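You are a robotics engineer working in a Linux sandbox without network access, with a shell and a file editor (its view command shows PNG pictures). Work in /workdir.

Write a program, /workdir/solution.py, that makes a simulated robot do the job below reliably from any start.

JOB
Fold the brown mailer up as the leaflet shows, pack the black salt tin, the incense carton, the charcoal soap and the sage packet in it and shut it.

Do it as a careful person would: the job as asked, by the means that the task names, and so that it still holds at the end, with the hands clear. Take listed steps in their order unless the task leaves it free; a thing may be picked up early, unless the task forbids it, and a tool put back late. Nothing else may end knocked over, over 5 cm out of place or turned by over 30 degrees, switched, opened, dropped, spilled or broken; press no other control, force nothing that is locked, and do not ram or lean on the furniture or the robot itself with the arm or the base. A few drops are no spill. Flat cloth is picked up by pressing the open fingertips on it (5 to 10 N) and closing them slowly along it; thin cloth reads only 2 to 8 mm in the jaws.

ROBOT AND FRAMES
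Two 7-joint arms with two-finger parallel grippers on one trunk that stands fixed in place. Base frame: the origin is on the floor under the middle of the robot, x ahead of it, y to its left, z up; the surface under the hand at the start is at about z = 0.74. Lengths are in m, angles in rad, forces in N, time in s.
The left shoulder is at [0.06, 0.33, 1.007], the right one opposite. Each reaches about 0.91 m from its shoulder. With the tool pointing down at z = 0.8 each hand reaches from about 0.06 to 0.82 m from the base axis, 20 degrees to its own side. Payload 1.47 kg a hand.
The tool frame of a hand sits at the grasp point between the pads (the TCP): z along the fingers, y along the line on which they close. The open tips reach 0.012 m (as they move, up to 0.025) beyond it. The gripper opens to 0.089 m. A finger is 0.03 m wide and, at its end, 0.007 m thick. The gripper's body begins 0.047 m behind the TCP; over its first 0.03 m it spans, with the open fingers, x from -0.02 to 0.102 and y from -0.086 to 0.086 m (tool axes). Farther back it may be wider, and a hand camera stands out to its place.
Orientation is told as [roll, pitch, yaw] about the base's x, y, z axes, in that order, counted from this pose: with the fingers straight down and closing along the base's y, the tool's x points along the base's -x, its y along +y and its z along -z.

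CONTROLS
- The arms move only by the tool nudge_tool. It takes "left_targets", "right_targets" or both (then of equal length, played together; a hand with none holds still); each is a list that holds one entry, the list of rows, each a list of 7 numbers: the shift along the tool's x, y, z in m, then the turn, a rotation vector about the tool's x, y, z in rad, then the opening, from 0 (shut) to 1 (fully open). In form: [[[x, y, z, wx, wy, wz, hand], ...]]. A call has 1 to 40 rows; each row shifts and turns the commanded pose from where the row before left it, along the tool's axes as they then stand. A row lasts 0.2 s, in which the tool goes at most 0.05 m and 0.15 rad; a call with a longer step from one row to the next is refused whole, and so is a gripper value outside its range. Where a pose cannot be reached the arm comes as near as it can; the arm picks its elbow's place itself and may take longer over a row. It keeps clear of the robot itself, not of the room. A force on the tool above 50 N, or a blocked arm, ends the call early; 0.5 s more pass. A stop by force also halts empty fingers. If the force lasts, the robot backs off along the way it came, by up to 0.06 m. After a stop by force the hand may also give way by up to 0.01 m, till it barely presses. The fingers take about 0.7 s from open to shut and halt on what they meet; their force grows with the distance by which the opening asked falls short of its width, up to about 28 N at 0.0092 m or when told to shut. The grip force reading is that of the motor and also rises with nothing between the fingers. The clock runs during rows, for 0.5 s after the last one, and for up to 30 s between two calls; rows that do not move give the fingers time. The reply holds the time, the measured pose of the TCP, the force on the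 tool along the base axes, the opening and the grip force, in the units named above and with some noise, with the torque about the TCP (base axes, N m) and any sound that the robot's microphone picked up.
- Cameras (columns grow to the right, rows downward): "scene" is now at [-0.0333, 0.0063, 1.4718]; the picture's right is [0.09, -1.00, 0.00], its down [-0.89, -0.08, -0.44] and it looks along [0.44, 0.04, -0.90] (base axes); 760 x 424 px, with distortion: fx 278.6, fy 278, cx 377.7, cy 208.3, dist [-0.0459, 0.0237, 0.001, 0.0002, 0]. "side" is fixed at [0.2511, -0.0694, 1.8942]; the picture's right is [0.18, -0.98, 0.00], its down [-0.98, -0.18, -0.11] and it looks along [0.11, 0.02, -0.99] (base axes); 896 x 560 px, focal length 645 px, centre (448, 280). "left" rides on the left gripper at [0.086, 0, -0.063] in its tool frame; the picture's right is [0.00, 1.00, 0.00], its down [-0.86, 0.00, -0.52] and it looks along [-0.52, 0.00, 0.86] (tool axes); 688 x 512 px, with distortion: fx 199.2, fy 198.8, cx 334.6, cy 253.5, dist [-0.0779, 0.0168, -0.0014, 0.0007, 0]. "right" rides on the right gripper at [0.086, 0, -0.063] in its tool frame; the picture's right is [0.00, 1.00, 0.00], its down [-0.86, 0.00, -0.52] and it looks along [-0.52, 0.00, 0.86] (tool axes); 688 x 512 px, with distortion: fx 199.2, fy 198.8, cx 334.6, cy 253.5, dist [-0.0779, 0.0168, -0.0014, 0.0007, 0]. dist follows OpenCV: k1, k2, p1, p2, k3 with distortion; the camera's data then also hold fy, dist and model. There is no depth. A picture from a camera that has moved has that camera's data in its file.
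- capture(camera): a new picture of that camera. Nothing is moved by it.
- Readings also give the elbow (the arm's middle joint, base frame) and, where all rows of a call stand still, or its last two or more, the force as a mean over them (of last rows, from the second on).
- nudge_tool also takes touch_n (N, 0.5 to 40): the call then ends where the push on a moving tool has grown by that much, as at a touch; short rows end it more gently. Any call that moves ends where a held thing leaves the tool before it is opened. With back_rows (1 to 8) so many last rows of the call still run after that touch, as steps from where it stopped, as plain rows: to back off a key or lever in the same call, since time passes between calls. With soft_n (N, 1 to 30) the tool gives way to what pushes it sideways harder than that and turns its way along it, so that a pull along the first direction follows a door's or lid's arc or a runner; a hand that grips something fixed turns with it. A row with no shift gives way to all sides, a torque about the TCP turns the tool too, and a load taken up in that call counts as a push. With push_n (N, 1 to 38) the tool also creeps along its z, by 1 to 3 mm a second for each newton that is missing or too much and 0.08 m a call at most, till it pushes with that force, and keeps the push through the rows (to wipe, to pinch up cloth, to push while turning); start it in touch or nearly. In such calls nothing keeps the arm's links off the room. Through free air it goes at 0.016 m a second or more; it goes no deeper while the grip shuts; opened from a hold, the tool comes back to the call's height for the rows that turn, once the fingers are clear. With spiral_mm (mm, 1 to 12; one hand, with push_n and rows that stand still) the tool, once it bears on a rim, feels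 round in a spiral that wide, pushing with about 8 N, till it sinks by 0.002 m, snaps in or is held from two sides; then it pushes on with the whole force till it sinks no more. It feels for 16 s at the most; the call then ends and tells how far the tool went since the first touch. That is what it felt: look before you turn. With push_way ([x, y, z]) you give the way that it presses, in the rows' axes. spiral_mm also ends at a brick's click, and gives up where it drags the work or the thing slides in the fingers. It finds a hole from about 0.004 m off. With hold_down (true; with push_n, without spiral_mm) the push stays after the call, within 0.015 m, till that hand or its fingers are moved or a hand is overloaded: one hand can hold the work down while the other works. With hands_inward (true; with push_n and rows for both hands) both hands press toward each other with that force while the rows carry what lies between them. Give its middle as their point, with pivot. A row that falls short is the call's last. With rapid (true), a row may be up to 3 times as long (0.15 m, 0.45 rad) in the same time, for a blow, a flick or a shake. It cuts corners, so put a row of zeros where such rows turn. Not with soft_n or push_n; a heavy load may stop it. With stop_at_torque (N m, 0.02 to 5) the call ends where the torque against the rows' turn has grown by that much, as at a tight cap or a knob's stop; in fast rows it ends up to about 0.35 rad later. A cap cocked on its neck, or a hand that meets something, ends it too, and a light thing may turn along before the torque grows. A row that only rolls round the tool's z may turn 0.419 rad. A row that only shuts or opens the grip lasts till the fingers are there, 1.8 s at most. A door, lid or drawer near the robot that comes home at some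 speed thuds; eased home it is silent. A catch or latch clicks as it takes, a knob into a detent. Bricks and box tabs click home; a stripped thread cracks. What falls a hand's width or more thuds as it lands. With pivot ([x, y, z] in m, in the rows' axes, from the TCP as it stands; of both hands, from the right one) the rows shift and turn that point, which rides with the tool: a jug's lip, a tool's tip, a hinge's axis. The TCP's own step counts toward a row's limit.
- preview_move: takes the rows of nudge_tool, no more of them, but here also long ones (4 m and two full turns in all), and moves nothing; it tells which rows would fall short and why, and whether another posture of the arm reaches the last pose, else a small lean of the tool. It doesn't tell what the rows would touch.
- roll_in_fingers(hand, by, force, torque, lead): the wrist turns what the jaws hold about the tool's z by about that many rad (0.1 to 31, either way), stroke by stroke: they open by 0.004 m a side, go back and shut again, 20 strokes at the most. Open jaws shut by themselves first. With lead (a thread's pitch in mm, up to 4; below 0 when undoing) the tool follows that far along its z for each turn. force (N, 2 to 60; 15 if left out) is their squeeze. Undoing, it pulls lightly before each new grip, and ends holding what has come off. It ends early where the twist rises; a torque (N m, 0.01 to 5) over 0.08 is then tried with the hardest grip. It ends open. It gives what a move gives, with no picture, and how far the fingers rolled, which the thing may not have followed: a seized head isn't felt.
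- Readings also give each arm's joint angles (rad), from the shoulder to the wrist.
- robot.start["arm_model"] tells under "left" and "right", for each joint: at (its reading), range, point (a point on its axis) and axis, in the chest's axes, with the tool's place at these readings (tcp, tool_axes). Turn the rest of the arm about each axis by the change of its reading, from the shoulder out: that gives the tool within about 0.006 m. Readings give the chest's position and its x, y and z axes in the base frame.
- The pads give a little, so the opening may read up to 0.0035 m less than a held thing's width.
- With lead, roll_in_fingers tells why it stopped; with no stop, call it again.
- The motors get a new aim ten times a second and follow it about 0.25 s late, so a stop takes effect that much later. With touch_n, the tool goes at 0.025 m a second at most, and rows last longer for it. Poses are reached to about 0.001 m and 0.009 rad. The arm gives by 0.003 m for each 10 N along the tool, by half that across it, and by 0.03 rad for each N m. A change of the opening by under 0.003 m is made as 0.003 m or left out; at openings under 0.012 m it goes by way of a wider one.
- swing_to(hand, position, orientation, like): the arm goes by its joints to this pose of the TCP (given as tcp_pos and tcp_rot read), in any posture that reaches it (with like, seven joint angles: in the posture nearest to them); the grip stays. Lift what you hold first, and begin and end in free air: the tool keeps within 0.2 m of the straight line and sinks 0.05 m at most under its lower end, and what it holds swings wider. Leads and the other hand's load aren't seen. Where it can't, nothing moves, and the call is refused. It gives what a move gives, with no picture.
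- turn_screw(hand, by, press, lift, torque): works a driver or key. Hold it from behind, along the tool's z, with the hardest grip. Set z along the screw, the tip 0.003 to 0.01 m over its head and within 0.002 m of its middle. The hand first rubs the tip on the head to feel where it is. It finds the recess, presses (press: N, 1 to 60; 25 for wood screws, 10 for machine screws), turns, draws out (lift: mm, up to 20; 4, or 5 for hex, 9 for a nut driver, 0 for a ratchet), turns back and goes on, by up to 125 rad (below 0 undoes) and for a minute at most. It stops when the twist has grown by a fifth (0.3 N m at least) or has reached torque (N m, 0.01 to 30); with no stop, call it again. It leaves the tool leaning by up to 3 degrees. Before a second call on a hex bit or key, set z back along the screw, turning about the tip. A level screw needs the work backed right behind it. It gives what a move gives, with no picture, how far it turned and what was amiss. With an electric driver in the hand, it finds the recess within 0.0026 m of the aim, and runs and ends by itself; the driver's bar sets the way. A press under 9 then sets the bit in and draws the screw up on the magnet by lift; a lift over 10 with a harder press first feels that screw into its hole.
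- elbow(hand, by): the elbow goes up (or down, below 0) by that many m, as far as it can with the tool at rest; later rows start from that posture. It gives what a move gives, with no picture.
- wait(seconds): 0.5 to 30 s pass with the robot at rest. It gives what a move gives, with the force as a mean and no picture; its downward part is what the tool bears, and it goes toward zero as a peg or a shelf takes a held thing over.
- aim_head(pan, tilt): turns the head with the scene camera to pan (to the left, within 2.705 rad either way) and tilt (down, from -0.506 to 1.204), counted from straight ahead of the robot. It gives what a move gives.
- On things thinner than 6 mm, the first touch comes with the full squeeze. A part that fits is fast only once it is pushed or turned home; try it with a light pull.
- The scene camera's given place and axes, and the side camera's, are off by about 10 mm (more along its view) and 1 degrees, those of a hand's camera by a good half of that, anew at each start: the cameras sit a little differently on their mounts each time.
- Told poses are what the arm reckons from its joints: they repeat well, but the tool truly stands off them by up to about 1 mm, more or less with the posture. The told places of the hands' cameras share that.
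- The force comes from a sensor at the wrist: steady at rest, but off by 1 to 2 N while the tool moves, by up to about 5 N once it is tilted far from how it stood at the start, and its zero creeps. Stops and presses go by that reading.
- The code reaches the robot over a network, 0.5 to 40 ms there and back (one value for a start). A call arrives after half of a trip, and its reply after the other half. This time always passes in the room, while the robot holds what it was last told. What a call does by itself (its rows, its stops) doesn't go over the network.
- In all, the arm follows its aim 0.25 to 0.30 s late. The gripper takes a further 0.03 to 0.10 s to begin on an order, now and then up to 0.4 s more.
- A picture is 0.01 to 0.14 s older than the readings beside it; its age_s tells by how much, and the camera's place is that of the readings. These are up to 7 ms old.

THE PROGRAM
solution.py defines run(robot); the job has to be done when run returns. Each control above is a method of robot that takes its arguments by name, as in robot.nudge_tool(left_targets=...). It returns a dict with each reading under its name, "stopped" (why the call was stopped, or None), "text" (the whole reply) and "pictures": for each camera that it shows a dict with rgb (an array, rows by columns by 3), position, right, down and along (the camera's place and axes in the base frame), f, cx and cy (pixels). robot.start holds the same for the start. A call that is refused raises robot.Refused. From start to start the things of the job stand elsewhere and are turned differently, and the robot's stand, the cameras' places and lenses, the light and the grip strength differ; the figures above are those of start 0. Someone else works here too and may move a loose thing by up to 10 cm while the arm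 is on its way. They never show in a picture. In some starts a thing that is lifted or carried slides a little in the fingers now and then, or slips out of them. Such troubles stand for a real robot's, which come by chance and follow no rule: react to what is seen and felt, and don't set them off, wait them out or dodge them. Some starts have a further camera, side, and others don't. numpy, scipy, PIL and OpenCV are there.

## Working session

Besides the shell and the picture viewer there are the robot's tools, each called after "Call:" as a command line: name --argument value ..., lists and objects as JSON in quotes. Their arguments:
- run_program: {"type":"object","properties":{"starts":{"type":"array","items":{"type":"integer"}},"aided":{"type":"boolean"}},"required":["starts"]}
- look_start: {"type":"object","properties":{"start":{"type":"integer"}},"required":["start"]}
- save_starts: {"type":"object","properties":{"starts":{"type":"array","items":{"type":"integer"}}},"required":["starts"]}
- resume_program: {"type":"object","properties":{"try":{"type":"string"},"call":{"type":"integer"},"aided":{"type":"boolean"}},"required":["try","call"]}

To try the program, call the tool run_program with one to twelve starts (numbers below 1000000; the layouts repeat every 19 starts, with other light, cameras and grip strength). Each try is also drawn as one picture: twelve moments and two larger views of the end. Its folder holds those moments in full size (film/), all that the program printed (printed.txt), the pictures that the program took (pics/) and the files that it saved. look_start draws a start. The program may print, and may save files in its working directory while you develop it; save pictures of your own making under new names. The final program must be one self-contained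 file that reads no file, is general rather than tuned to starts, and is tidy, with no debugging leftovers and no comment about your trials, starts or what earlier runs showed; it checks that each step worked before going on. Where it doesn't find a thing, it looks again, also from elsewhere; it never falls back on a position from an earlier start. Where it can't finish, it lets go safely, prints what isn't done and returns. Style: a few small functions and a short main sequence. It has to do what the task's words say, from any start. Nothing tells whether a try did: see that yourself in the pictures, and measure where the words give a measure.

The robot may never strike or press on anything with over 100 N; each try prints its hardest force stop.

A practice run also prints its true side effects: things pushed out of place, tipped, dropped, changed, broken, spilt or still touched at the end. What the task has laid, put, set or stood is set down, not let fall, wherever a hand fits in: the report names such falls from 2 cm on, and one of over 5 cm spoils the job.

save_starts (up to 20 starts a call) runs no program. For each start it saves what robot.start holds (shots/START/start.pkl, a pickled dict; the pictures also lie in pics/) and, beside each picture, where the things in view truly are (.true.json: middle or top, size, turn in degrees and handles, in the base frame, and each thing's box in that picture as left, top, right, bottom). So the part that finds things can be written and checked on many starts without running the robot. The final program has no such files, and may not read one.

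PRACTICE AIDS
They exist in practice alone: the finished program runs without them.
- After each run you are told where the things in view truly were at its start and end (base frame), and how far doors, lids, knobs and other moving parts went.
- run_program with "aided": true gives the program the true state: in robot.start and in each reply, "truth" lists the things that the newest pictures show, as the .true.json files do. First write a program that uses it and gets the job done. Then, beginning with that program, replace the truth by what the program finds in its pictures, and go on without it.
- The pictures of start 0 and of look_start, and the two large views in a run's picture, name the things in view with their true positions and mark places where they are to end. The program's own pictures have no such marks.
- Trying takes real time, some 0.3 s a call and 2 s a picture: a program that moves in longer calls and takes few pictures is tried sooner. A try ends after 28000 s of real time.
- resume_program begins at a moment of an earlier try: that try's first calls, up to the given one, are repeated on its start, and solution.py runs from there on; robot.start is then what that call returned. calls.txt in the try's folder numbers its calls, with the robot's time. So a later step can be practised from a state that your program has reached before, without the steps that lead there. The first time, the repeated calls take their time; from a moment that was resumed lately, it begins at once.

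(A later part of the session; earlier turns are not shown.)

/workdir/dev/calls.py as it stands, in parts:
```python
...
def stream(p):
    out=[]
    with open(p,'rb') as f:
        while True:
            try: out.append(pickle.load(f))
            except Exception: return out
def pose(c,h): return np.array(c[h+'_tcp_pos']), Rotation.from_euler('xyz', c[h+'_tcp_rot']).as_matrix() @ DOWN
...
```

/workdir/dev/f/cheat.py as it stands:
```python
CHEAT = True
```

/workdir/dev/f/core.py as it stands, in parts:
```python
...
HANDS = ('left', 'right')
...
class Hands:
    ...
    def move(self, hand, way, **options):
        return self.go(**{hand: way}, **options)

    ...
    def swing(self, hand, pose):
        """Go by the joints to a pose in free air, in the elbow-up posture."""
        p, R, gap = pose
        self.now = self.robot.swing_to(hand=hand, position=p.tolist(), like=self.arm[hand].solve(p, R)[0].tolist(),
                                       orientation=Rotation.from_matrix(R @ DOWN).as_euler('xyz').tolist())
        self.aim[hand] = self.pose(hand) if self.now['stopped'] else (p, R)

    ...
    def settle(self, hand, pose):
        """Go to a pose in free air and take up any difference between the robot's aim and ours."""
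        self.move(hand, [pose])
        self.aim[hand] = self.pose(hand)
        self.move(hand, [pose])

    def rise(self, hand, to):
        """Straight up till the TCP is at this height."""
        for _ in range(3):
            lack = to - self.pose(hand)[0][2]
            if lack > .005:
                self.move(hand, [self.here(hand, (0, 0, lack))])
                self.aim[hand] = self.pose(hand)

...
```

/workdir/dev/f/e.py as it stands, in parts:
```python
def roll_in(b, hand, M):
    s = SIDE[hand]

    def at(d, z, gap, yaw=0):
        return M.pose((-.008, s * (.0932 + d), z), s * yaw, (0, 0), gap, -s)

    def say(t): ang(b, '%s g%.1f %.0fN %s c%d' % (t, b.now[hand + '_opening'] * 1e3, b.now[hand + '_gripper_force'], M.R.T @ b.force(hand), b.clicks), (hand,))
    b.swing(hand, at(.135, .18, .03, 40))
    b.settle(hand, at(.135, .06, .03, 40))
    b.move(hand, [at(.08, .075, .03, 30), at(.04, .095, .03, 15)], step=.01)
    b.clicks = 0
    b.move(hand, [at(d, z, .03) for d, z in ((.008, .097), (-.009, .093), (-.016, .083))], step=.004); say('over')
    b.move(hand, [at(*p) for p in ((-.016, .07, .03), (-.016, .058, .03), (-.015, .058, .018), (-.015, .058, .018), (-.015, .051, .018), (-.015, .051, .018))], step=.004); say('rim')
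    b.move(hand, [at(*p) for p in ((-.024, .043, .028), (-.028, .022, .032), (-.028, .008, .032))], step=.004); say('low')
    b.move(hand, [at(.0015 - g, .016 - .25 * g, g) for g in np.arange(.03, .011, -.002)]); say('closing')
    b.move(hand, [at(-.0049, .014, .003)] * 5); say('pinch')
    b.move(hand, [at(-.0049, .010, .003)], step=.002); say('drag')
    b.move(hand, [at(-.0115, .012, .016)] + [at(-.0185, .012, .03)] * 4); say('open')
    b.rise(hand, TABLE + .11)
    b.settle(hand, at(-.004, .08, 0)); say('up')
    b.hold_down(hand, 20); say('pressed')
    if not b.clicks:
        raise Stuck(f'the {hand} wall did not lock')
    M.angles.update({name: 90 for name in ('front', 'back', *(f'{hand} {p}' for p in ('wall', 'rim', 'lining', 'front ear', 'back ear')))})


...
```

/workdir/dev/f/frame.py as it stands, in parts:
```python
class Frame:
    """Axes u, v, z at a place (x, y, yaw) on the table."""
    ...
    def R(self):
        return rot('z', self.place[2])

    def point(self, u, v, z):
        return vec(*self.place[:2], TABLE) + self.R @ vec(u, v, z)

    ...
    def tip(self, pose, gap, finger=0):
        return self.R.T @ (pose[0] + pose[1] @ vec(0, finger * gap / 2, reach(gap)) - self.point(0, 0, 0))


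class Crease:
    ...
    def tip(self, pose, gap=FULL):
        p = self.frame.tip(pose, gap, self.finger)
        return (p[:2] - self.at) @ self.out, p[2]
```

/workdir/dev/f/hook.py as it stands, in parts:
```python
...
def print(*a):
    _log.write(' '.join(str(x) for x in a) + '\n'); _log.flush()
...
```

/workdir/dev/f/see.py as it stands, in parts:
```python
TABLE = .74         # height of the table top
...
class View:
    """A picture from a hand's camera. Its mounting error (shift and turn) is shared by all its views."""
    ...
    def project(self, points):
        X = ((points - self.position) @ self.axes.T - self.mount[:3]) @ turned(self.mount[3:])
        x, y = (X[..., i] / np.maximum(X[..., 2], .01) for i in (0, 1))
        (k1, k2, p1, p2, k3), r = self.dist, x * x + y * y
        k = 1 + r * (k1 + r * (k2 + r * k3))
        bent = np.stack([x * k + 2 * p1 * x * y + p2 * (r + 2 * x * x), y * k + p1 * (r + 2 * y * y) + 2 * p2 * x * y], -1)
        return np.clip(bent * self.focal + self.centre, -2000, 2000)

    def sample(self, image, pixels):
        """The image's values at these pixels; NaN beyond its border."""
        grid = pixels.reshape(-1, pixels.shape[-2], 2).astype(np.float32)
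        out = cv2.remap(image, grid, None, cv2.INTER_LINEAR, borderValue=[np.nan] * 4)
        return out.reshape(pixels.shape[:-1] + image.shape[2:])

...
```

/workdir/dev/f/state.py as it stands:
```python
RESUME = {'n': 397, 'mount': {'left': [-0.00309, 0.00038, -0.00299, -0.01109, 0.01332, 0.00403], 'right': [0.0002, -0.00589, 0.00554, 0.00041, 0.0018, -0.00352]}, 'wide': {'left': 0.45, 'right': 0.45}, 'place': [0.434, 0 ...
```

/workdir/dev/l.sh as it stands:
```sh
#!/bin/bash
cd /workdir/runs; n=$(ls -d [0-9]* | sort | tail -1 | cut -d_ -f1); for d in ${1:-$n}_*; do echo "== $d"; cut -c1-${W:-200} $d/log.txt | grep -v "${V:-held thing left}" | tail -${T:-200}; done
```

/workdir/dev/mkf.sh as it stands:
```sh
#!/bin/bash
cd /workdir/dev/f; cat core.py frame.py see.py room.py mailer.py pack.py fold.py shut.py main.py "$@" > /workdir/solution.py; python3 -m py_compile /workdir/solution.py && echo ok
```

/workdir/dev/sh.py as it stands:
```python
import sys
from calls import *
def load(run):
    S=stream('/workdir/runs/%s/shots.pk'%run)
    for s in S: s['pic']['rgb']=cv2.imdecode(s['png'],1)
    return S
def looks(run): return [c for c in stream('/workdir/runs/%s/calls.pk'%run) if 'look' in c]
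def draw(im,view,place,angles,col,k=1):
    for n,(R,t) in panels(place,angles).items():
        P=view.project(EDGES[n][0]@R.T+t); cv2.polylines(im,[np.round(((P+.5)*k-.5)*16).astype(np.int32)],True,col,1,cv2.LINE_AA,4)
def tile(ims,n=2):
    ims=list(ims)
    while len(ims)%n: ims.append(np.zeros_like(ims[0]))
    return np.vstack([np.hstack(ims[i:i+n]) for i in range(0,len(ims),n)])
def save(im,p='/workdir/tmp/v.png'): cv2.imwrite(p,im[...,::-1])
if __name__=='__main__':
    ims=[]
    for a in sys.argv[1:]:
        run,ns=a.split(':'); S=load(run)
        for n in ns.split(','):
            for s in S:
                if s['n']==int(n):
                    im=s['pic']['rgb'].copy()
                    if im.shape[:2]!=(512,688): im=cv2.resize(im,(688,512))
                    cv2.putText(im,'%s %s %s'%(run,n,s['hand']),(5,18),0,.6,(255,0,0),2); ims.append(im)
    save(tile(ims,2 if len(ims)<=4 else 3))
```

Call:
resume_program --try "050_start1" --call 397 --aided true

```text
start 1: the program crashed; ended at 605 s after 27 calls; force stops 0; side effects: order box right front ear is still touched; order box right back ear is still touched; order box left roll is still touched; order box right dust is still touched; picture: runs/060_start1/film.png
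truly, at the start (base frame, m): brown mailer middle [0.419, -0.018, 0.741], turned -98.0 degrees; black salt tin middle [0.571, 0.159, 0.749], turned 100.0 degrees; brown mailer inside top [0.423, -0.019, 0.743], turned -98.0 degrees; incense carton middle [0.728, 0.147, 0.749], turned 42.0 degrees; charcoal soap middle [0.416, -0.448, 0.749], turned 25.0 degrees; sage packet middle [0.523, -0.347, 0.749], turned 99.0 degrees; brown mailer left lid wing middle [0.606, 0.063, 0.741], turned to 0.0 degrees (shut 90.0, open 0.0); brown mailer right inner wall middle [0.393, -0.21, 0.741], turned to 0.0 degrees (shut 90.0, open 0.0); brown mailer left back ear middle [0.52, 0.084, 0.741], turned to 0.0 degrees (shut 90.0, open 0.0); brown mailer right wall top middle [0.397, -0.177, 0.741], turned to 0.0 degrees (shut 90.0, open 0.0); brown mailer left inner wall middle [0.445, 0.174, 0.741], turned to 0.0 degrees (shut 90.0, open 0.0); brown mailer left wall top middle [0.44, 0.14, 0.741], turned to 0.0 degrees (shut 90.0, open 0.0); leaflet middle [0.716, -0.421, 0.873], turned -91.0 degrees; brown mailer right back ear middle [0.489, -0.144, 0.741], turned to 0.0 degrees (shut 90.0, open 0.0); brown mailer left outer wall middle [0.435, 0.106, 0.741], turned to -0.0 degrees (shut 90.0, open 0.0); brown mailer right outer wall middle [0.402, -0.142, 0.741], turned to -0.0 degrees (shut 90.0, open 0.0)
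truly, at the end (base frame, m): brown mailer middle [0.435, 0.103, 0.741], turned -91.0 degrees; black salt tin middle [0.605, 0.272, 0.75], turned 109.0 degrees; brown mailer inside top [0.439, 0.103, 0.743], turned -91.0 degrees; incense carton middle [0.68, 0.319, 0.749], turned 42.0 degrees; charcoal soap middle [0.416, -0.448, 0.749], turned 25.0 degrees; sage packet middle [0.523, -0.347, 0.749], turned 99.0 degrees; brown mailer left wall top middle [0.436, 0.193, 0.806], turned to 69.9 degrees (shut 90.0, open 0.0); brown mailer right back ear middle [0.464, 0.01, 0.771], turned to 85.8 degrees (shut 90.0, open 0.0); brown mailer right front ear middle [0.402, 0.012, 0.771], turned to 86.8 degrees (shut 90.0, open 0.0); brown mailer left inner wall middle [0.436, 0.189, 0.776], turned to 108.4 degrees (shut 90.0, open 0.0); brown mailer right outer wall middle [0.433, -0.017, 0.76], turned to 34.7 degrees (shut 90.0, open 0.0); brown mailer left outer wall middle [0.436, 0.196, 0.773], turned to 89.8 degrees (shut 90.0, open 0.0); brown mailer right wall top middle [0.432, -0.045, 0.78], turned to 6.5 degrees (shut 90.0, open 0.0); brown mailer left lid wing middle [0.494, 0.207, 0.86], turned to -1.1 degrees (shut 90.0, open 0.0); brown mailer right inner wall middle [0.432, -0.063, 0.808], turned to 18.1 degrees (shut 90.0, open 0.0); brown mailer right lid wing middle [0.491, -0.003, 0.86], turned to -1.1 degrees (shut 90.0, open 0.0)
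truly, parts that move: brown mailer left lid wing turns from 90 (shut) to 0 (open) degrees: 0 at the start, -1.1 to 0 on the way, -1.1 at the end; brown mailer right inner wall turns from 90 (shut) to 0 (open) degrees: 0 at the start, 0 to 18.1 on the way, 18.1 at the end; brown mailer left back ear turns from 90 (shut) to 0 (open) degrees: 0 at the start, 0 to 89.9 on the way, 89.5 at the end; brown mailer right wall top turns from 90 (shut) to 0 (open) degrees: 0 at the start, 0 to 6.5 on the way, 6.5 at the end; brown mailer left inner wall turns from 90 (shut) to 0 (open) degrees: 0 at the start, 0 to 110.7 on the way, 108.4 at the end; brown mailer left wall top turns from 90 (shut) to 0 (open) degrees: 0 at the start, 0 to 98.6 on the way, 69.9 at the end; brown mailer right back ear turns from 90 (shut) to 0 (open) degrees: 0 at the start, 0 to 85.8 on the way, 85.8 at the end; brown mailer left outer wall turns from 90 (shut) to 0 (open) degrees: -0 at the start, -0 to 90.4 on the way, 89.8 at the end
Traceback (most recent call last):
  File "solution.py", line 1161, in run
    roll_in(b, 'left', M)
    ~~~~~~~^^^^^^^^^^^^^^
  File "solution.py", line 1155, in roll_in
    raise Stuck(f'the {hand} wall did not lock')
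<run_path>.Stuck: the left wall did not lock
```

```bash
cd /workdir; dev/l.sh
```

```text
== 060_start1
403 over g29.7 0N [-0.714  0.788  3.3  ] c0 [ 0.434  0.102 -1.   ] back=90.0 front=91.7 ll=34.0 lr=22.0 lw=90.4 lg=-1.1 rbe=85.1 rfe=86.9 rl=18.1 rr=6.5 rw=34.0 rg=-1.1
405 rim g18.7 1N [ 0.302 -0.095  1.8  ] c0  back=90.6 front=91.1 lbe=89.9 lfe=89.9 ll=33.3 lr=98.5
407 low g31.7 1N [-0.475 -1.409  2.3  ] c0  ll=60.7
409 closing g14.7 7N [ 0.691 -5.189 -1.1  ] c0  ll=104.1 lr=70.6 lw=89.6
411 pinch g9.7 11N [-0.705  0.288 -1.4  ] c0  ll=110.7 lr=69.4
413 drag g9.2 20N [0.982 1.017 0.8  ] c0  
415 open g29.7 0N [-0.496 -0.209 -0.3  ] c0  ll=109.5
419 up g0.0 18N [-0.191 -0.503  0.2  ] c0  
424 pressed g0.0 16N [-2.1   -0.037 21.3  ] c0  ll=108.4 lr=69.9
```

```bash
cd /workdir; dev/py - <<'E'
from sh import *
S=load('050_start1'); L=looks('050_start1')
ims=[]
for l in L:
    if 'front_wall' in l['who'] or 'side_up/hold' in l['who']:
        for s in S:
            if s['n'] in (l['look'],l['look']-1) and s['hand'] in HANDS:
                v=View(s['pic'],s['mount']); M=Frame(l['place'])
                P=np.array([M.point(0,sg*.087,.003) for sg in (1,-1)]); px=v.project(P); d=np.linalg.norm(P-v.position,axis=1)
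                print(s['n'],s['hand'],l['who'],px.round(),d.round(3))
E
```

```text
141 left fold_up/front_wall/hold [[483. 136.]
 [428. 303.]] [0.198 0.262]
142 right fold_up/front_wall/hold [[351. 399.]
 [369. 245.]] [0.238 0.103]
159 left fold_up/front_wall [[562.  74.]
 [451. 319.]] [0.162 0.215]
160 right fold_up/front_wall [[352. 398.]
 [370. 242.]] [0.237 0.103]
171 left fold_up/front_wall [[351. 295.]
 [347. 348.]] [0.378 0.513]
172 right fold_up/front_wall [[350. 398.]
 [369. 243.]] [0.237 0.103]
304 left fold_up/side_up/hold [[350. 293.]
 [347. 347.]] [0.378 0.513]
305 right fold_up/side_up/hold [[520. 310.]
 [235. 318.]] [0.171 0.136]
348 left fold_up/side_up/hold [[425. 298.]
 [160. 297.]] [0.137 0.173]
349 right fold_up/side_up/hold [[322. 355.]
 [319. 301.]] [0.513 0.377]
```

```bash
cd /workdir; dev/py - <<'E'
from sh import *
S=load('050_start1'); L=looks('050_start1')
ims=[]
for n,ln,sg in ((142,142,-1),(305,305,-1),(305,305,1),(348,349,1)):
    s=[s for s in S if s['n']==n][0]; l=[l for l in L if l['look']==ln][0]
    v=View(s['pic'],s['mount']); M=Frame(l['place'])
    us=np.arange(-.06,.06,.000125); vs=np.arange(.075,.10,.000125)*sg
    G=np.stack(np.meshgrid(us,vs,[.003]),-1)[:,:,0]@M.R.T+M.point(0,0,0)
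    im=np.nan_to_num(v.sample(s['pic']['rgb'].astype(np.float32),v.project(G))).astype(np.uint8).copy()
    for k in (.08,.085,.0865,.09,.0932):
        y=int((k-.075)/.000125); cv2.line(im,(0,y),(40,y),(255,0,0),1); cv2.putText(im,str(k),(42,y+4),0,.35,(255,255,255))
    ims.append(im)
save(tile(ims,1))
E
```

```text
(no output)
```

View /workdir/tmp/v.png

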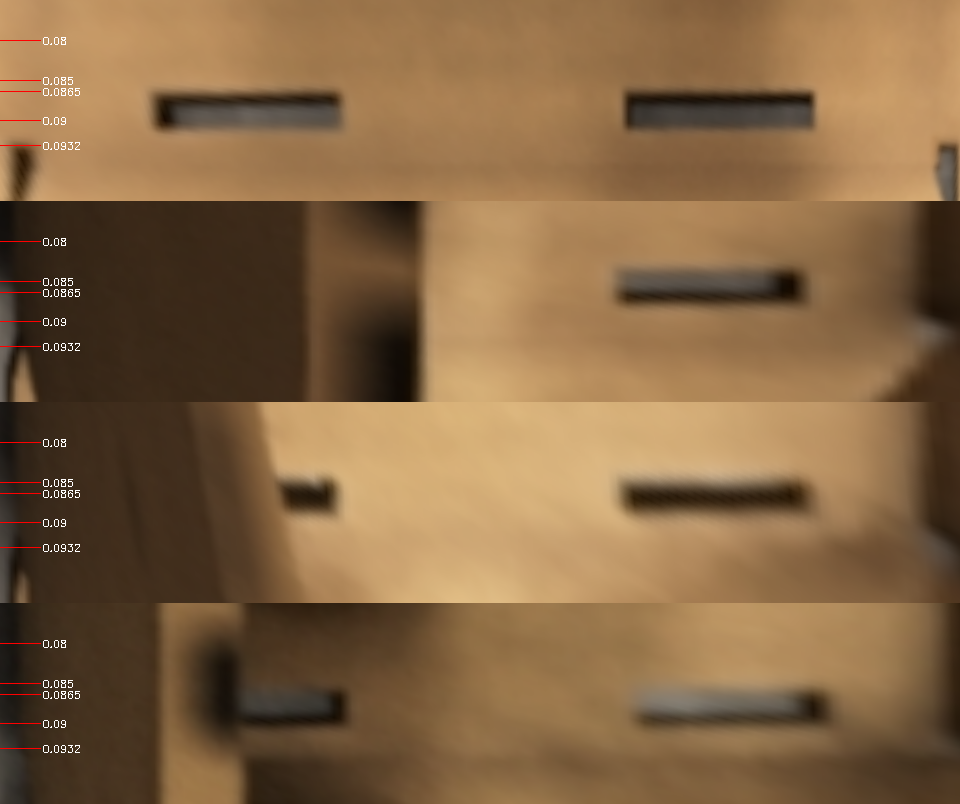

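```bash
cd /workdir
python3 - <<'E'
s=open('dev/f/e.py').read()
a=s.index("    b.move(hand, [at(.0015 - g, .016"); b=s.index("    b.rise(hand, TABLE + .11)")
s=s[:a]+'''    b.move(hand, [at(.0015 - g, .021 - .4 * g, g) for g in np.arange(.03, .011, -.003)] + [at(-.0105, .017, .012)] * 2); say('closing')
    for g, z in ((.009, .017), (.006, .012), (.003, .007)):
        b.move(hand, [at(-.0034 - g / 2, z - dz, g) for dz in np.arange(1, 8) * .005 / 7]); say('pinch %s' % g)
    b.move(hand, [at(-.0049, .008, .003), at(-.0115, .008, .016)] + [at(-.0185, .008, .03)] * 4); say('open')
'''+s[b:]
open('dev/f/e.py','w').write(s)
E
dev/mkf.sh hook.py cheat.py state.py e.py
```

```text
ok
```

Call:
resume_program --try "050_start1" --call 397 --aided true

```text
start 1: the program crashed; ended at 656 s after 65 calls; force stops 0; side effects: order box right inner is still touched; order box left roll is still touched; picture: runs/061_start1/film.png
truly, at the start (base frame, m): brown mailer middle [0.419, -0.018, 0.741], turned -98.0 degrees; black salt tin middle [0.571, 0.159, 0.749], turned 100.0 degrees; brown mailer inside top [0.423, -0.019, 0.743], turned -98.0 degrees; incense carton middle [0.728, 0.147, 0.749], turned 42.0 degrees; charcoal soap middle [0.416, -0.448, 0.749], turned 25.0 degrees; sage packet middle [0.523, -0.347, 0.749], turned 99.0 degrees; brown mailer left lid wing middle [0.606, 0.063, 0.741], turned to 0.0 degrees (shut 90.0, open 0.0); brown mailer right inner wall middle [0.393, -0.21, 0.741], turned to 0.0 degrees (shut 90.0, open 0.0); brown mailer left back ear middle [0.52, 0.084, 0.741], turned to 0.0 degrees (shut 90.0, open 0.0); brown mailer right wall top middle [0.397, -0.177, 0.741], turned to 0.0 degrees (shut 90.0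, open 0.0); brown mailer left inner wall middle [0.445, 0.174, 0.741], turned to 0.0 degrees (shut 90.0, open 0.0); brown mailer left wall top middle [0.44, 0.14, 0.741], turned to 0.0 degrees (shut 90.0, open 0.0); leaflet middle [0.716, -0.421, 0.873], turned -91.0 degrees; brown mailer right back ear middle [0.489, -0.144, 0.741], turned to 0.0 degrees (shut 90.0, open 0.0); brown mailer left outer wall middle [0.435, 0.106, 0.741], turned to -0.0 degrees (shut 90.0, open 0.0); brown mailer right outer wall middle [0.402, -0.142, 0.741], turned to -0.0 degrees (shut 90.0, open 0.0)
truly, at the end (base frame, m): brown mailer middle [0.435, 0.102, 0.741], turned -91.0 degrees; black salt tin middle [0.605, 0.272, 0.75], turned 109.0 degrees; brown mailer inside top [0.439, 0.102, 0.743], turned -91.0 degrees; incense carton middle [0.68, 0.319, 0.749], turned 42.0 degrees; charcoal soap middle [0.416, -0.448, 0.749], turned 25.0 degrees; sage packet middle [0.523, -0.347, 0.749], turned 99.0 degrees; brown mailer left wall top middle [0.436, 0.192, 0.804], turned to 94.3 degrees (shut 90.0, open 0.0); brown mailer right inner wall middle [0.433, -0.002, 0.802], turned to 85.8 degrees (shut 90.0, open 0.0); brown mailer left inner wall middle [0.436, 0.189, 0.773], turned to 86.1 degrees (shut 90.0, open 0.0); brown mailer left outer wall middle [0.436, 0.196, 0.773], turned to 90.0 degrees (shut 90.0, open 0.0); brown mailer right wall top middle [0.433, -0.032, 0.793], turned to 34.9 degrees (shut 90.0, open 0.0); brown mailer right front ear middle [0.402, 0.012, 0.771], turned to 88.3 degrees (shut 90.0, open 0.0); brown mailer right outer wall middle [0.433, -0.011, 0.766], turned to 49.8 degrees (shut 90.0, open 0.0); brown mailer left back ear middle [0.468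, 0.192, 0.772], turned to 89.6 degrees (shut 90.0, open 0.0); brown mailer right back ear middle [0.465, 0.012, 0.772], turned to 89.2 degrees (shut 90.0, open 0.0); brown mailer left lid wing middle [0.493, 0.207, 0.86], turned to -1.1 degrees (shut 90.0, open 0.0)
truly, parts that move: brown mailer left lid wing turns from 90 (shut) to 0 (open) degrees: 0 at the start, -1.1 to 0 on the way, -1.1 at the end; brown mailer right inner wall turns from 90 (shut) to 0 (open) degrees: 0 at the start, 0 to 135.6 on the way, 85.8 at the end; brown mailer left back ear turns from 90 (shut) to 0 (open) degrees: 0 at the start, 0 to 90.1 on the way, 89.6 at the end; brown mailer right wall top turns from 90 (shut) to 0 (open) degrees: 0 at the start, 0 to 60.3 on the way, 34.9 at the end; brown mailer left inner wall turns from 90 (shut) to 0 (open) degrees: 0 at the start, 0 to 109.2 on the way, 86.1 at the end; brown mailer left wall top turns from 90 (shut) to 0 (open) degrees: 0 at the start, 0 to 97.9 on the way, 94.3 at the end; brown mailer right back ear turns from 90 (shut) to 0 (open) degrees: 0 at the start, 0 to 90.1 on the way, 89.2 at the end; brown mailer left outer wall turns from 90 (shut) to 0 (open) degrees: -0 at the start, -0 to 90.4 on the way, 90 at the end
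Traceback (most recent call last):
  File "solution.py", line 1164, in run
    roll_in(b, 'right', M)
    ~~~~~~~^^^^^^^^^^^^^^^
  File "solution.py", line 1155, in roll_in
    raise Stuck(f'the {hand} wall did not lock')
<run_path>.Stuck: the right wall did not lock
```

```bash
cd /workdir; dev/l.sh
```

```text
== 061_start1
403 over g29.7 0N [-0.021  1.2    3.1  ] c0 [ 0.434  0.102 -1.   ] back=90.0 front=91.7 ll=33.0 lr=21.7 lw=90.4 lg=-1.1 rbe=85.1 rfe=86.8 rl=18.1 rr=6.5 rw=34.1 rg=-1.1
405 rim g20.0 5N [ 0.516 -0.891  1.9  ] c0  back=90.6 front=91.1 lbe=89.4 lfe=89.5 ll=41.2 lr=96.4 lw=88.7
407 low g31.7 1N [ 0.114 -0.798  1.   ] c0  ll=61.7 lr=97.9
409 closing g13.2 4N [-0.289 -0.605 -1.9  ] c0  ll=106.1 lr=69.8 lw=89.7 rw=33.9
411 pinch 0.009 g10.8 5N [-0.21   0.596  0.1  ] c0  ll=109.2
413 pinch 0.006 g9.2 9N [-2.973  4.149  8.   ] c0  lr=71.4 rw=34.8
415 pinch 0.003 g9.2 22N [-7.804  5.865 19.9  ] c0  ll=107.5 lr=72.7
417 open g30.4 0N [ 0.003 -0.2    0.1  ] c0  ll=104.5 lr=74.6
421 up g0.0 16N [ 0.003 -0.2   -0.4  ] c0  lr=75.2
  #422 roll_in/hold_down/touch: heard: click, click
426 pressed g0.0 16N [-0.5   -0.009 21.8  ] c2  ll=88.6 lr=91.8 lw=90.4
432  e[-0.7  4.  -0.3] lr=93/2
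    cheat
439 over g29.7 0N [-0.091 -0.502  3.5  ] c0  back=89.4 front=90.6 ll=87.6 lr=92.8 rl=37.7 rr=18.6 rw=90.4
441 rim g18.5 1N [-0.309  0.495  3.9  ] c0  rbe=89.7 rfe=89.7 rl=118.6 rr=20.9
443 low g31.7 1N [0.165 2.003 0.7  ] c0  rl=135.6 rr=21.6
445 closing g13.2 4N [-0.937  2.084 -2.6  ] c0  ll=86.4 lr=94.0 rl=123.7 rr=51.9
447 pinch 0.009 g10.8 4N [-0.879 -1.216 -1.2  ] c0  rl=121.1 rr=57.1
449 pinch 0.006 g9.2 10N [-0.048 -3.001 -0.6  ] c0  rl=119.8 rr=59.7
451 pinch 0.003 g9.2 22N [-2.705 -5.448  5.   ] c0  rr=60.3
453 open g29.7 0N [-0.53   1.691 -0.2  ] c0  rl=117.7 rr=49.5 rw=89.7
457 up g0.0 18N [-0.016  0.9   -0.1  ] c0  rfe=87.1 rl=74.9 rr=32.8
462 pressed g0.0 16N [ 0.012 -0.7   20.6  ] c0  rfe=88.3 rl=85.8 rr=34.9 rw=49.8
```

```bash
cd /workdir
python3 - <<'E'
s=open('dev/f/e.py').read()
a=s.index("    b.move(hand, [at(.08, .075"); b=s.index("    b.move(hand, [at(*p) for p in ((-.024")
s=s[:a]+'''    b.move(hand, [at(.08, .075, .03, 30), at(.04, .081, .03, 15), at(.012, .079, .03)], step=.01); say('up')
    b.clicks = 0
    for d, z in ((.003, .079), (-.002, .078), (-.008, .073), (-.011, .065), (-.015, .059)):
        b.move(hand, [at(d, z, .03)], step=.002); say((d, z))
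    b.move(hand, [at(*p) for p in ((-.015, .058, .018), (-.015, .058, .018), (-.015, .051, .018), (-.015, .051, .018))], step=.004); say('rim')
'''+s[b:]
open('dev/f/e.py','w').write(s)
E
dev/mkf.sh hook.py cheat.py state.py e.py
```

```text
ok
```

Call:
resume_program --try "050_start1" --call 397 --aided true

```text
start 1: the program crashed; ended at 630 s after 39 calls; force stops 0; side effects: order box right front ear is still touched; order box right back ear is still touched; order box left inner is still touched; order box right dust is still touched; picture: runs/062_start1/film.png
truly, at the start (base frame, m): brown mailer middle [0.419, -0.018, 0.741], turned -98.0 degrees; black salt tin middle [0.571, 0.159, 0.749], turned 100.0 degrees; brown mailer inside top [0.423, -0.019, 0.743], turned -98.0 degrees; incense carton middle [0.728, 0.147, 0.749], turned 42.0 degrees; charcoal soap middle [0.416, -0.448, 0.749], turned 25.0 degrees; sage packet middle [0.523, -0.347, 0.749], turned 99.0 degrees; brown mailer left lid wing middle [0.606, 0.063, 0.741], turned to 0.0 degrees (shut 90.0, open 0.0); brown mailer right inner wall middle [0.393, -0.21, 0.741], turned to 0.0 degrees (shut 90.0, open 0.0); brown mailer left back ear middle [0.52, 0.084, 0.741], turned to 0.0 degrees (shut 90.0, open 0.0); brown mailer right wall top middle [0.397, -0.177, 0.741], turned to 0.0 degrees (shut 90.0, open 0.0); brown mailer left inner wall middle [0.445, 0.174, 0.741], turned to 0.0 degrees (shut 90.0, open 0.0); brown mailer left wall top middle [0.44, 0.14, 0.741], turned to 0.0 degrees (shut 90.0, open 0.0); leaflet middle [0.716, -0.421, 0.873], turned -91.0 degrees; brown mailer right back ear middle [0.489, -0.144, 0.741], turned to 0.0 degrees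 (shut 90.0, open 0.0); brown mailer left outer wall middle [0.435, 0.106, 0.741], turned to -0.0 degrees (shut 90.0, open 0.0); brown mailer right outer wall middle [0.402, -0.142, 0.741], turned to -0.0 degrees (shut 90.0, open 0.0)
truly, at the end (base frame, m): brown mailer middle [0.432, 0.105, 0.741], turned -89.0 degrees; black salt tin middle [0.605, 0.272, 0.75], turned 109.0 degrees; brown mailer inside top [0.436, 0.105, 0.743], turned -89.0 degrees; incense carton middle [0.68, 0.319, 0.749], turned 42.0 degrees; charcoal soap middle [0.416, -0.448, 0.749], turned 25.0 degrees; sage packet middle [0.523, -0.347, 0.749], turned 99.0 degrees; brown mailer left inner wall middle [0.431, 0.199, 0.803], turned to 42.8 degrees (shut 90.0, open 0.0); brown mailer right back ear middle [0.464, 0.013, 0.772], turned to 85.0 degrees (shut 90.0, open 0.0); brown mailer right front ear middle [0.402, 0.013, 0.771], turned to 86.4 degrees (shut 90.0, open 0.0); brown mailer left wall top middle [0.431, 0.232, 0.796], turned to 73.3 degrees (shut 90.0, open 0.0); brown mailer right outer wall middle [0.433, -0.015, 0.759], turned to 32.7 degrees (shut 90.0, open 0.0); brown mailer left front ear middle [0.4, 0.195, 0.771], turned to 87.9 degrees (shut 90.0, open 0.0); brown mailer left outer wall middle [0.431, 0.216, 0.768], turned to 55.4 degrees (shut 90.0, open 0.0); brown mailer right wall top middle [0.434, -0.044, 0.778], turned to 6.5 degrees (shut 90.0, open 0.0); brown mailer left back ear middle [0.462, 0.196, 0.772], turned to 87.3 degrees (shut 90.0, open 0.0); brown mailer left lid wing middle [0.489, 0.211, 0.86], turned to -1.1 degrees (shut 90.0, open 0.0)
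truly, parts that move: brown mailer left lid wing turns from 90 (shut) to 0 (open) degrees: 0 at the start, -1.1 to 0 on the way, -1.1 at the end; brown mailer right inner wall turns from 90 (shut) to 0 (open) degrees: 0 at the start, 0 to 18.1 on the way, 18 at the end; brown mailer left back ear turns from 90 (shut) to 0 (open) degrees: 0 at the start, 0 to 90 on the way, 87.3 at the end; brown mailer right wall top turns from 90 (shut) to 0 (open) degrees: 0 at the start, 0 to 6.5 on the way, 6.5 at the end; brown mailer left inner wall turns from 90 (shut) to 0 (open) degrees: 0 at the start, 0 to 56.3 on the way, 42.8 at the end; brown mailer left wall top turns from 90 (shut) to 0 (open) degrees: 0 at the start, 0 to 99.7 on the way, 73.3 at the end; brown mailer right back ear turns from 90 (shut) to 0 (open) degrees: 0 at the start, 0 to 85.8 on the way, 85 at the end; brown mailer left outer wall turns from 90 (shut) to 0 (open) degrees: -0 at the start, -0 to 90.4 on the way, 55.4 at the end
Traceback (most recent call last):
  File "solution.py", line 1162, in run
    roll_in(b, 'left', M)
    ~~~~~~~^^^^^^^^^^^^^^
  File "solution.py", line 1156, in roll_in
    raise Stuck(f'the {hand} wall did not lock')
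<run_path>.Stuck: the left wall did not lock
```

```bash
cd /workdir; dev/l.sh
```

```text
== 062_start1
402 up g29.7 0N [-0.709  0.488  1.2  ] c0 [ 0.434  0.102 -1.   ] back=90.0 front=91.1 ll=21.5 lr=12.3 lw=85.1 lg=-1.1 rbe=84.8 rfe=86.6 rl=18.1 rr=6.5 rw=34.1 rg=-1.1
404 (0.003, 0.079) g29.7 0N [-0.424  1.393  1.4  ] c0  lfe=90.0 lr=13.2 lw=90.4
406 (-0.002, 0.078) g29.7 0N [-0.144  2.498  0.7  ] c0  front=91.7 ll=25.2 lr=17.5
408 (-0.008, 0.073) g29.9 0N [-0.938  2.184  3.3  ] c0  ll=31.8 lr=22.7
410 (-0.011, 0.065) g31.7 1N [-1.091 -0.519  7.5  ] c0  back=90.6 lbe=89.8 ll=35.4 lr=29.5
412 (-0.015, 0.059) g32.3 1N [-0.995 -0.317  5.6  ] c0  lr=44.2 lw=87.0
414 rim g22.0 7N [-2.975  4.249 14.3  ] c0  lbe=90.0 lfe=90.0 ll=30.5 lr=54.7 lw=90.4
416 low g40.0 8N [-3.132  7.546 18.   ] c0  front=91.1 ll=32.4 lr=99.7 rw=34.7
418 closing g38.7 9N [ 1.463 -3.575  1.   ] c0  lbe=89.4 lfe=89.4 ll=27.4 lr=97.7 lw=88.3
420 pinch 0.009 g38.7 9N [-5.04  -3.488 13.7  ] c0  ll=28.9
422 pinch 0.006 g38.7 9N [-6.033 -3.906 19.4  ] c0  ll=43.2 lr=98.7
424 pinch 0.003 g39.2 9N [-7.26  -2.327 25.1  ] c0  ll=56.3 lr=98.0
426 open g39.2 8N [-0.514 -4.91  10.2  ] c0  ll=55.6
431 up g0.0 17N [0.191 0.503 0.1  ] c0 [0.431 0.105 1.   ] back=90.0 lbe=87.2 lfe=87.9 ll=36.4 lr=73.1 lw=54.4 rbe=85.0 rw=32.3
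436 pressed g0.0 16N [ 0.302 -0.095 20.7  ] c0  back=90.6 ll=42.8 lw=55.4
```

```bash
cd /workdir; dev/py - <<'E'
from sh import *
M=Frame((.434,.102,-1))
for c in stream('/workdir/runs/062_start1/calls.pk'):
    if 'look' not in c:
        g=c['left_opening']; print(c['n'],c['who'],np.round((M.tip(pose(c,'left'),g,-1)-(0,.0932,0))*1e3,1),g,c['left_force'],c['left_tcp_rot'],c['left_ft_torque'])
for s in load('062_start1')[:6]:
    for t in s['truth']:
        if t['name'] in('brown mailer left inner wall','brown mailer left wall top'): print(s['n'],t['name'][13:],np.round((M.R.T@(np.array(t['pivot'])-M.point(0,0,0))-(0,.0932,0))*1e3,1),t['now'])
E
dev/py dev/sh.py 062_start1:404,408,410,414
```

```text
398 roll_in/swing [ 10.9 112.6 193.2] 0.0889 [0.0, 0.2, -0.3] [-0.003, 0.001, 0.682] [-0.03, -0.02, 0.0]
399 roll_in/settle [ -8.  135.4  60.5] 0.0299 [-0.1, -0.7, 0.1] [0.002, 0.002, 0.684] [0.09, -0.02, 0.01]
400 roll_in/settle [ -8.4 135.1  59.6] 0.0299 [-0.1, -0.3, -0.3] [0.002, 0.001, 0.676] [0.06, -0.02, 0.01]
401 roll_in [-8.3 12.1 78.8] 0.0297 [-0.7, 0.5, 1.2] [-0.002, -0.005, -0.023] [0.02, -0.06, -0.01]
403 roll_in [-8.2  3.2 79. ] 0.0297 [-0.4, 1.4, 1.4] [-0.002, -0.005, -0.021] [-0.06, -0.03, 0.0]
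405 roll_in [-8.1 -2.  78. ] 0.0297 [-0.1, 2.5, 0.7] [0.0, -0.005, -0.021] [-0.01, -0.01, 0.01]
407 roll_in [-8.2 -8.2 74.4] 0.0299 [-0.9, 2.2, 3.3] [-0.004, -0.005, -0.023] [-0.06, -0.02, -0.01]
409 roll_in [ -7.3 -14.5  69.4] 0.0317 [-1.1, -0.5, 7.5] [-0.007, -0.01, -0.025] [-0.16, 0.0, -0.01]
411 roll_in [ -7.2 -18.8  62.7] 0.0323 [-1.0, -0.3, 5.6] [-0.005, -0.009, -0.025] [-0.08, -0.03, 0.02]
413 roll_in [ -6.3 -17.2  57.7] 0.022 [-2.9, 4.3, 14.3] [0.0, -0.012, -0.017] [0.1, -0.05, 0.01]
415 roll_in [ -5.2 -30.   18. ] 0.04 [-3.0, 7.6, 18.0] [0.008, -0.012, -0.021] [0.3, -0.04, 0.06]
417 roll_in [ -7.7 -27.1  19.9] 0.0387 [1.4, -3.6, 1.0] [0.0, -0.003, -0.028] [0.03, 0.06, 0.09]
419 roll_in [ -7.3 -27.   19.7] 0.0387 [-5.1, -3.4, 13.7] [0.002, -0.012, -0.03] [0.07, -0.13, 0.04]
421 roll_in [ -6.5 -27.2  17.8] 0.0387 [-6.1, -3.8, 19.4] [-0.002, -0.017, -0.026] [0.08, -0.18, 0.06]
423 roll_in [ -5.5 -27.9  15.2] 0.0392 [-7.3, -2.2, 25.1] [0.0, -0.021, -0.024] [0.15, -0.18, 0.1]
425 roll_in [ -6.  -27.8  15.4] 0.0392 [-0.6, -4.9, 10.2] [0.0, -0.01, -0.024] [0.15, -0.01, 0.09]
427 roll_in/rise [ -9.8 -20.1  78.5] 0.0337 [-0.1, 0.7, 0.1] [0.003, -0.002, -0.021] [0.0, -0.01, 0.0]
428 roll_in/rise [-10.1 -18.5  85.8] 0.0304 [0.2, -0.1, -0.1] [0.003, -0.002, -0.021] [0.08, 0.02, 0.01]
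429 roll_in/settle [-7.5 -3.8 79.6] 0.0 [0.4, 0.3, 0.4] [0.003, -0.004, -0.021] [-0.04, 0.0, 0.01]
430 roll_in/settle [-8.1 -4.  79.9] 0.0 [0.2, 0.5, 0.1] [-0.004, 0.002, -0.01] [-0.04, -0.02, 0.01]
432 roll_in/hold_down/touch [-8.5 -4.7 73.9] 0.0 [-0.2, 0.2, -0.1] [-0.006, 0.002, -0.012] [0.0, 0.02, 0.01]
433 roll_in/hold_down [-7.7 -4.  65.8] 0.0 [-4.8, 1.6, 11.3] [-0.004, 0.0, -0.012] [0.04, 0.02, 0.02]
434 roll_in/hold_down [-7.6 -4.  65.6] 0.0 [-1.1, 1.1, 21.6] [-0.009, -0.01, -0.011] [-0.01, 0.07, 0.03]
435 roll_in/hold_down [-7.7 -4.1 65.6] 0.0 [0.3, -0.1, 20.7] [-0.011, -0.012, -0.011] [-0.03, 0.06, 0.04]
402 left inner wall [ 0.3  4.8 71. ] 21.5
402 left wall top [ 0.3  5.8 64. ] 12.3
404 left inner wall [ 0.4 -2.2 71. ] 21.1
404 left wall top [ 0.4 -0.2 65. ] 13.2
406 left wall top [ 0.4 -0.2 65. ] 17.5
406 left inner wall [ 0.4 -2.2 72. ] 25.2
408 left wall top [ 0.4 -0.2 65. ] 22.7
408 left inner wall [ 0.4 -3.2 71. ] 31.8
410 left wall top [ 0.4 -0.2 65. ] 29.5
410 left inner wall [ 0.4 -3.2 70. ] 35.4
412 left wall top [ 0.3  3.8 64. ] 44.2
412 left inner wall [ 0.4 -1.2 70. ] 35.4
```

View /workdir/tmp/v.png

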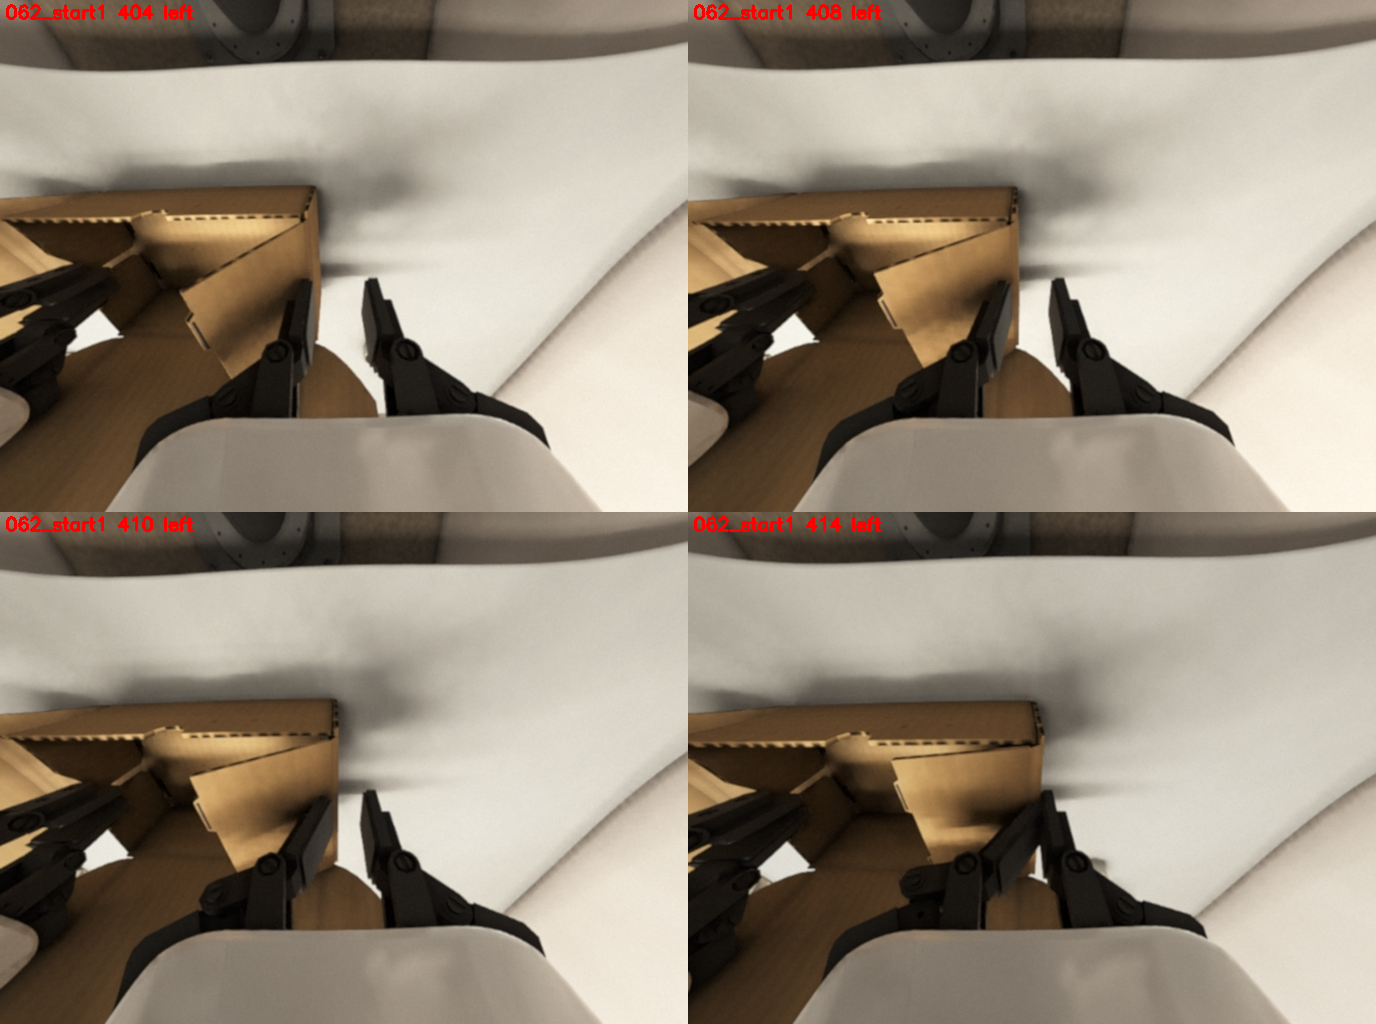

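```bash
cd /workdir
python3 - <<'E'
s=open('dev/f/e.py').read()
a=s.index("    b.swing(hand, at(.135"); b=s.index("    b.move(hand, [at(*p) for p in ((-.024")
s=s[:a]+'''    b.swing(hand, at(.135, .18, 0, 40))
    b.settle(hand, at(.135, .06, 0, 40))
    b.move(hand, [at(.08, .075, 0, 30), at(.04, .081, 0, 15), at(.012, .079, 0)], step=.01); say('up')
    b.clicks = 0
    for d, z in ((.003, .079), (-.003, .078), (-.009, .074)):
        b.move(hand, [at(d, z, 0)], step=.002); say((d, z))
    b.move(hand, [at(-.016, .076, .03)] * 3); say('opened')
    b.move(hand, [at(*p) for p in ((-.016, .058, .03), (-.015, .058, .018), (-.015, .058, .018), (-.015, .051, .018), (-.015, .051, .018))], step=.004); say('rim')
'''+s[b:]
open('dev/f/e.py','w').write(s)
E
dev/mkf.sh hook.py cheat.py state.py e.py
```

```text
ok
```

Call:
resume_program --try "050_start1" --call 397 --aided true

```text
start 1: the program crashed; ended at 665 s after 79 calls; force stops 0; side effects: order box right side is still touched; order box right inner is still touched; order box left roll is still touched; picture: runs/063_start1/film.png
truly, at the start (base frame, m): brown mailer middle [0.419, -0.018, 0.741], turned -98.0 degrees; black salt tin middle [0.571, 0.159, 0.749], turned 100.0 degrees; brown mailer inside top [0.423, -0.019, 0.743], turned -98.0 degrees; incense carton middle [0.728, 0.147, 0.749], turned 42.0 degrees; charcoal soap middle [0.416, -0.448, 0.749], turned 25.0 degrees; sage packet middle [0.523, -0.347, 0.749], turned 99.0 degrees; brown mailer left lid wing middle [0.606, 0.063, 0.741], turned to 0.0 degrees (shut 90.0, open 0.0); brown mailer right inner wall middle [0.393, -0.21, 0.741], turned to 0.0 degrees (shut 90.0, open 0.0); brown mailer left back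 ear middle [0.52, 0.084, 0.741], turned to 0.0 degrees (shut 90.0, open 0.0); brown mailer right wall top middle [0.397, -0.177, 0.741], turned to 0.0 degrees (shut 90.0, open 0.0); brown mailer left inner wall middle [0.445, 0.174, 0.741], turned to 0.0 degrees (shut 90.0, open 0.0); brown mailer left wall top middle [0.44, 0.14, 0.741], turned to 0.0 degrees (shut 90.0, open 0.0); leaflet middle [0.716, -0.421, 0.873], turned -91.0 degrees; brown mailer right back ear middle [0.489, -0.144, 0.741], turned to 0.0 degrees (shut 90.0, open 0.0); brown mailer left outer wall middle [0.435, 0.106, 0.741], turned to -0.0 degrees (shut 90.0, open 0.0); brown mailer right outer wall middle [0.402, -0.142, 0.741], turned to -0.0 degrees (shut 90.0, open 0.0)
truly, at the end (base frame, m): brown mailer middle [0.436, 0.098, 0.741], turned -91.0 degrees; black salt tin middle [0.605, 0.272, 0.75], turned 109.0 degrees; brown mailer inside top [0.44, 0.098, 0.743], turned -91.0 degrees; incense carton middle [0.68, 0.319, 0.749], turned 42.0 degrees; charcoal soap middle [0.416, -0.448, 0.749], turned 25.0 degrees; sage packet middle [0.523, -0.347, 0.749], turned 99.0 degrees; brown mailer right wall top middle [0.434, 0.008, 0.804], turned to 97.9 degrees (shut 90.0, open 0.0); brown mailer left wall top middle [0.437, 0.189, 0.804], turned to 95.0 degrees (shut 90.0, open 0.0); brown mailer right inner wall middle [0.435, 0.021, 0.774], turned to 63.2 degrees (shut 90.0, open 0.0); brown mailer right outer wall middle [0.434, 0.005, 0.773], turned to 89.1 degrees (shut 90.0, open 0.0); brown mailer right front ear middle [0.403, 0.009, 0.771], turned to 89.5 degrees (shut 90.0, open 0.0); brown mailer right back ear middle [0.466, 0.008, 0.772], turned to 89.4 degrees (shut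 90.0, open 0.0); brown mailer left outer wall middle [0.437, 0.192, 0.773], turned to 89.6 degrees (shut 90.0, open 0.0); brown mailer left inner wall middle [0.437, 0.185, 0.773], turned to 85.3 degrees (shut 90.0, open 0.0); brown mailer left back ear middle [0.469, 0.188, 0.772], turned to 89.5 degrees (shut 90.0, open 0.0); brown mailer left lid wing middle [0.495, 0.203, 0.86], turned to -1.1 degrees (shut 90.0, open 0.0)
truly, parts that move: brown mailer left lid wing turns from 90 (shut) to 0 (open) degrees: 0 at the start, -1.1 to 0 on the way, -1.1 at the end; brown mailer right inner wall turns from 90 (shut) to 0 (open) degrees: 0 at the start, 0 to 63.6 on the way, 63.2 at the end; brown mailer left back ear turns from 90 (shut) to 0 (open) degrees: 0 at the start, 0 to 90.1 on the way, 89.5 at the end; brown mailer right wall top turns from 90 (shut) to 0 (open) degrees: 0 at the start, 0 to 99.1 on the way, 97.9 at the end; brown mailer left inner wall turns from 90 (shut) to 0 (open) degrees: 0 at the start, 0 to 109.6 on the way, 85.3 at the end; brown mailer left wall top turns from 90 (shut) to 0 (open) degrees: 0 at the start, 0 to 98.3 on the way, 95 at the end; brown mailer right back ear turns from 90 (shut) to 0 (open) degrees: 0 at the start, 0 to 94.5 on the way, 89.4 at the end; brown mailer left outer wall turns from 90 (shut) to 0 (open) degrees: -0 at the start, -0 to 90.4 on the way, 89.6 at the end
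Traceback (most recent call last):
  File "solution.py", line 1166, in run
    roll_in(b, 'right', M)
    ~~~~~~~^^^^^^^^^^^^^^^
  File "solution.py", line 1157, in roll_in
    raise Stuck(f'the {hand} wall did not lock')
<run_path>.Stuck: the right wall did not lock
```

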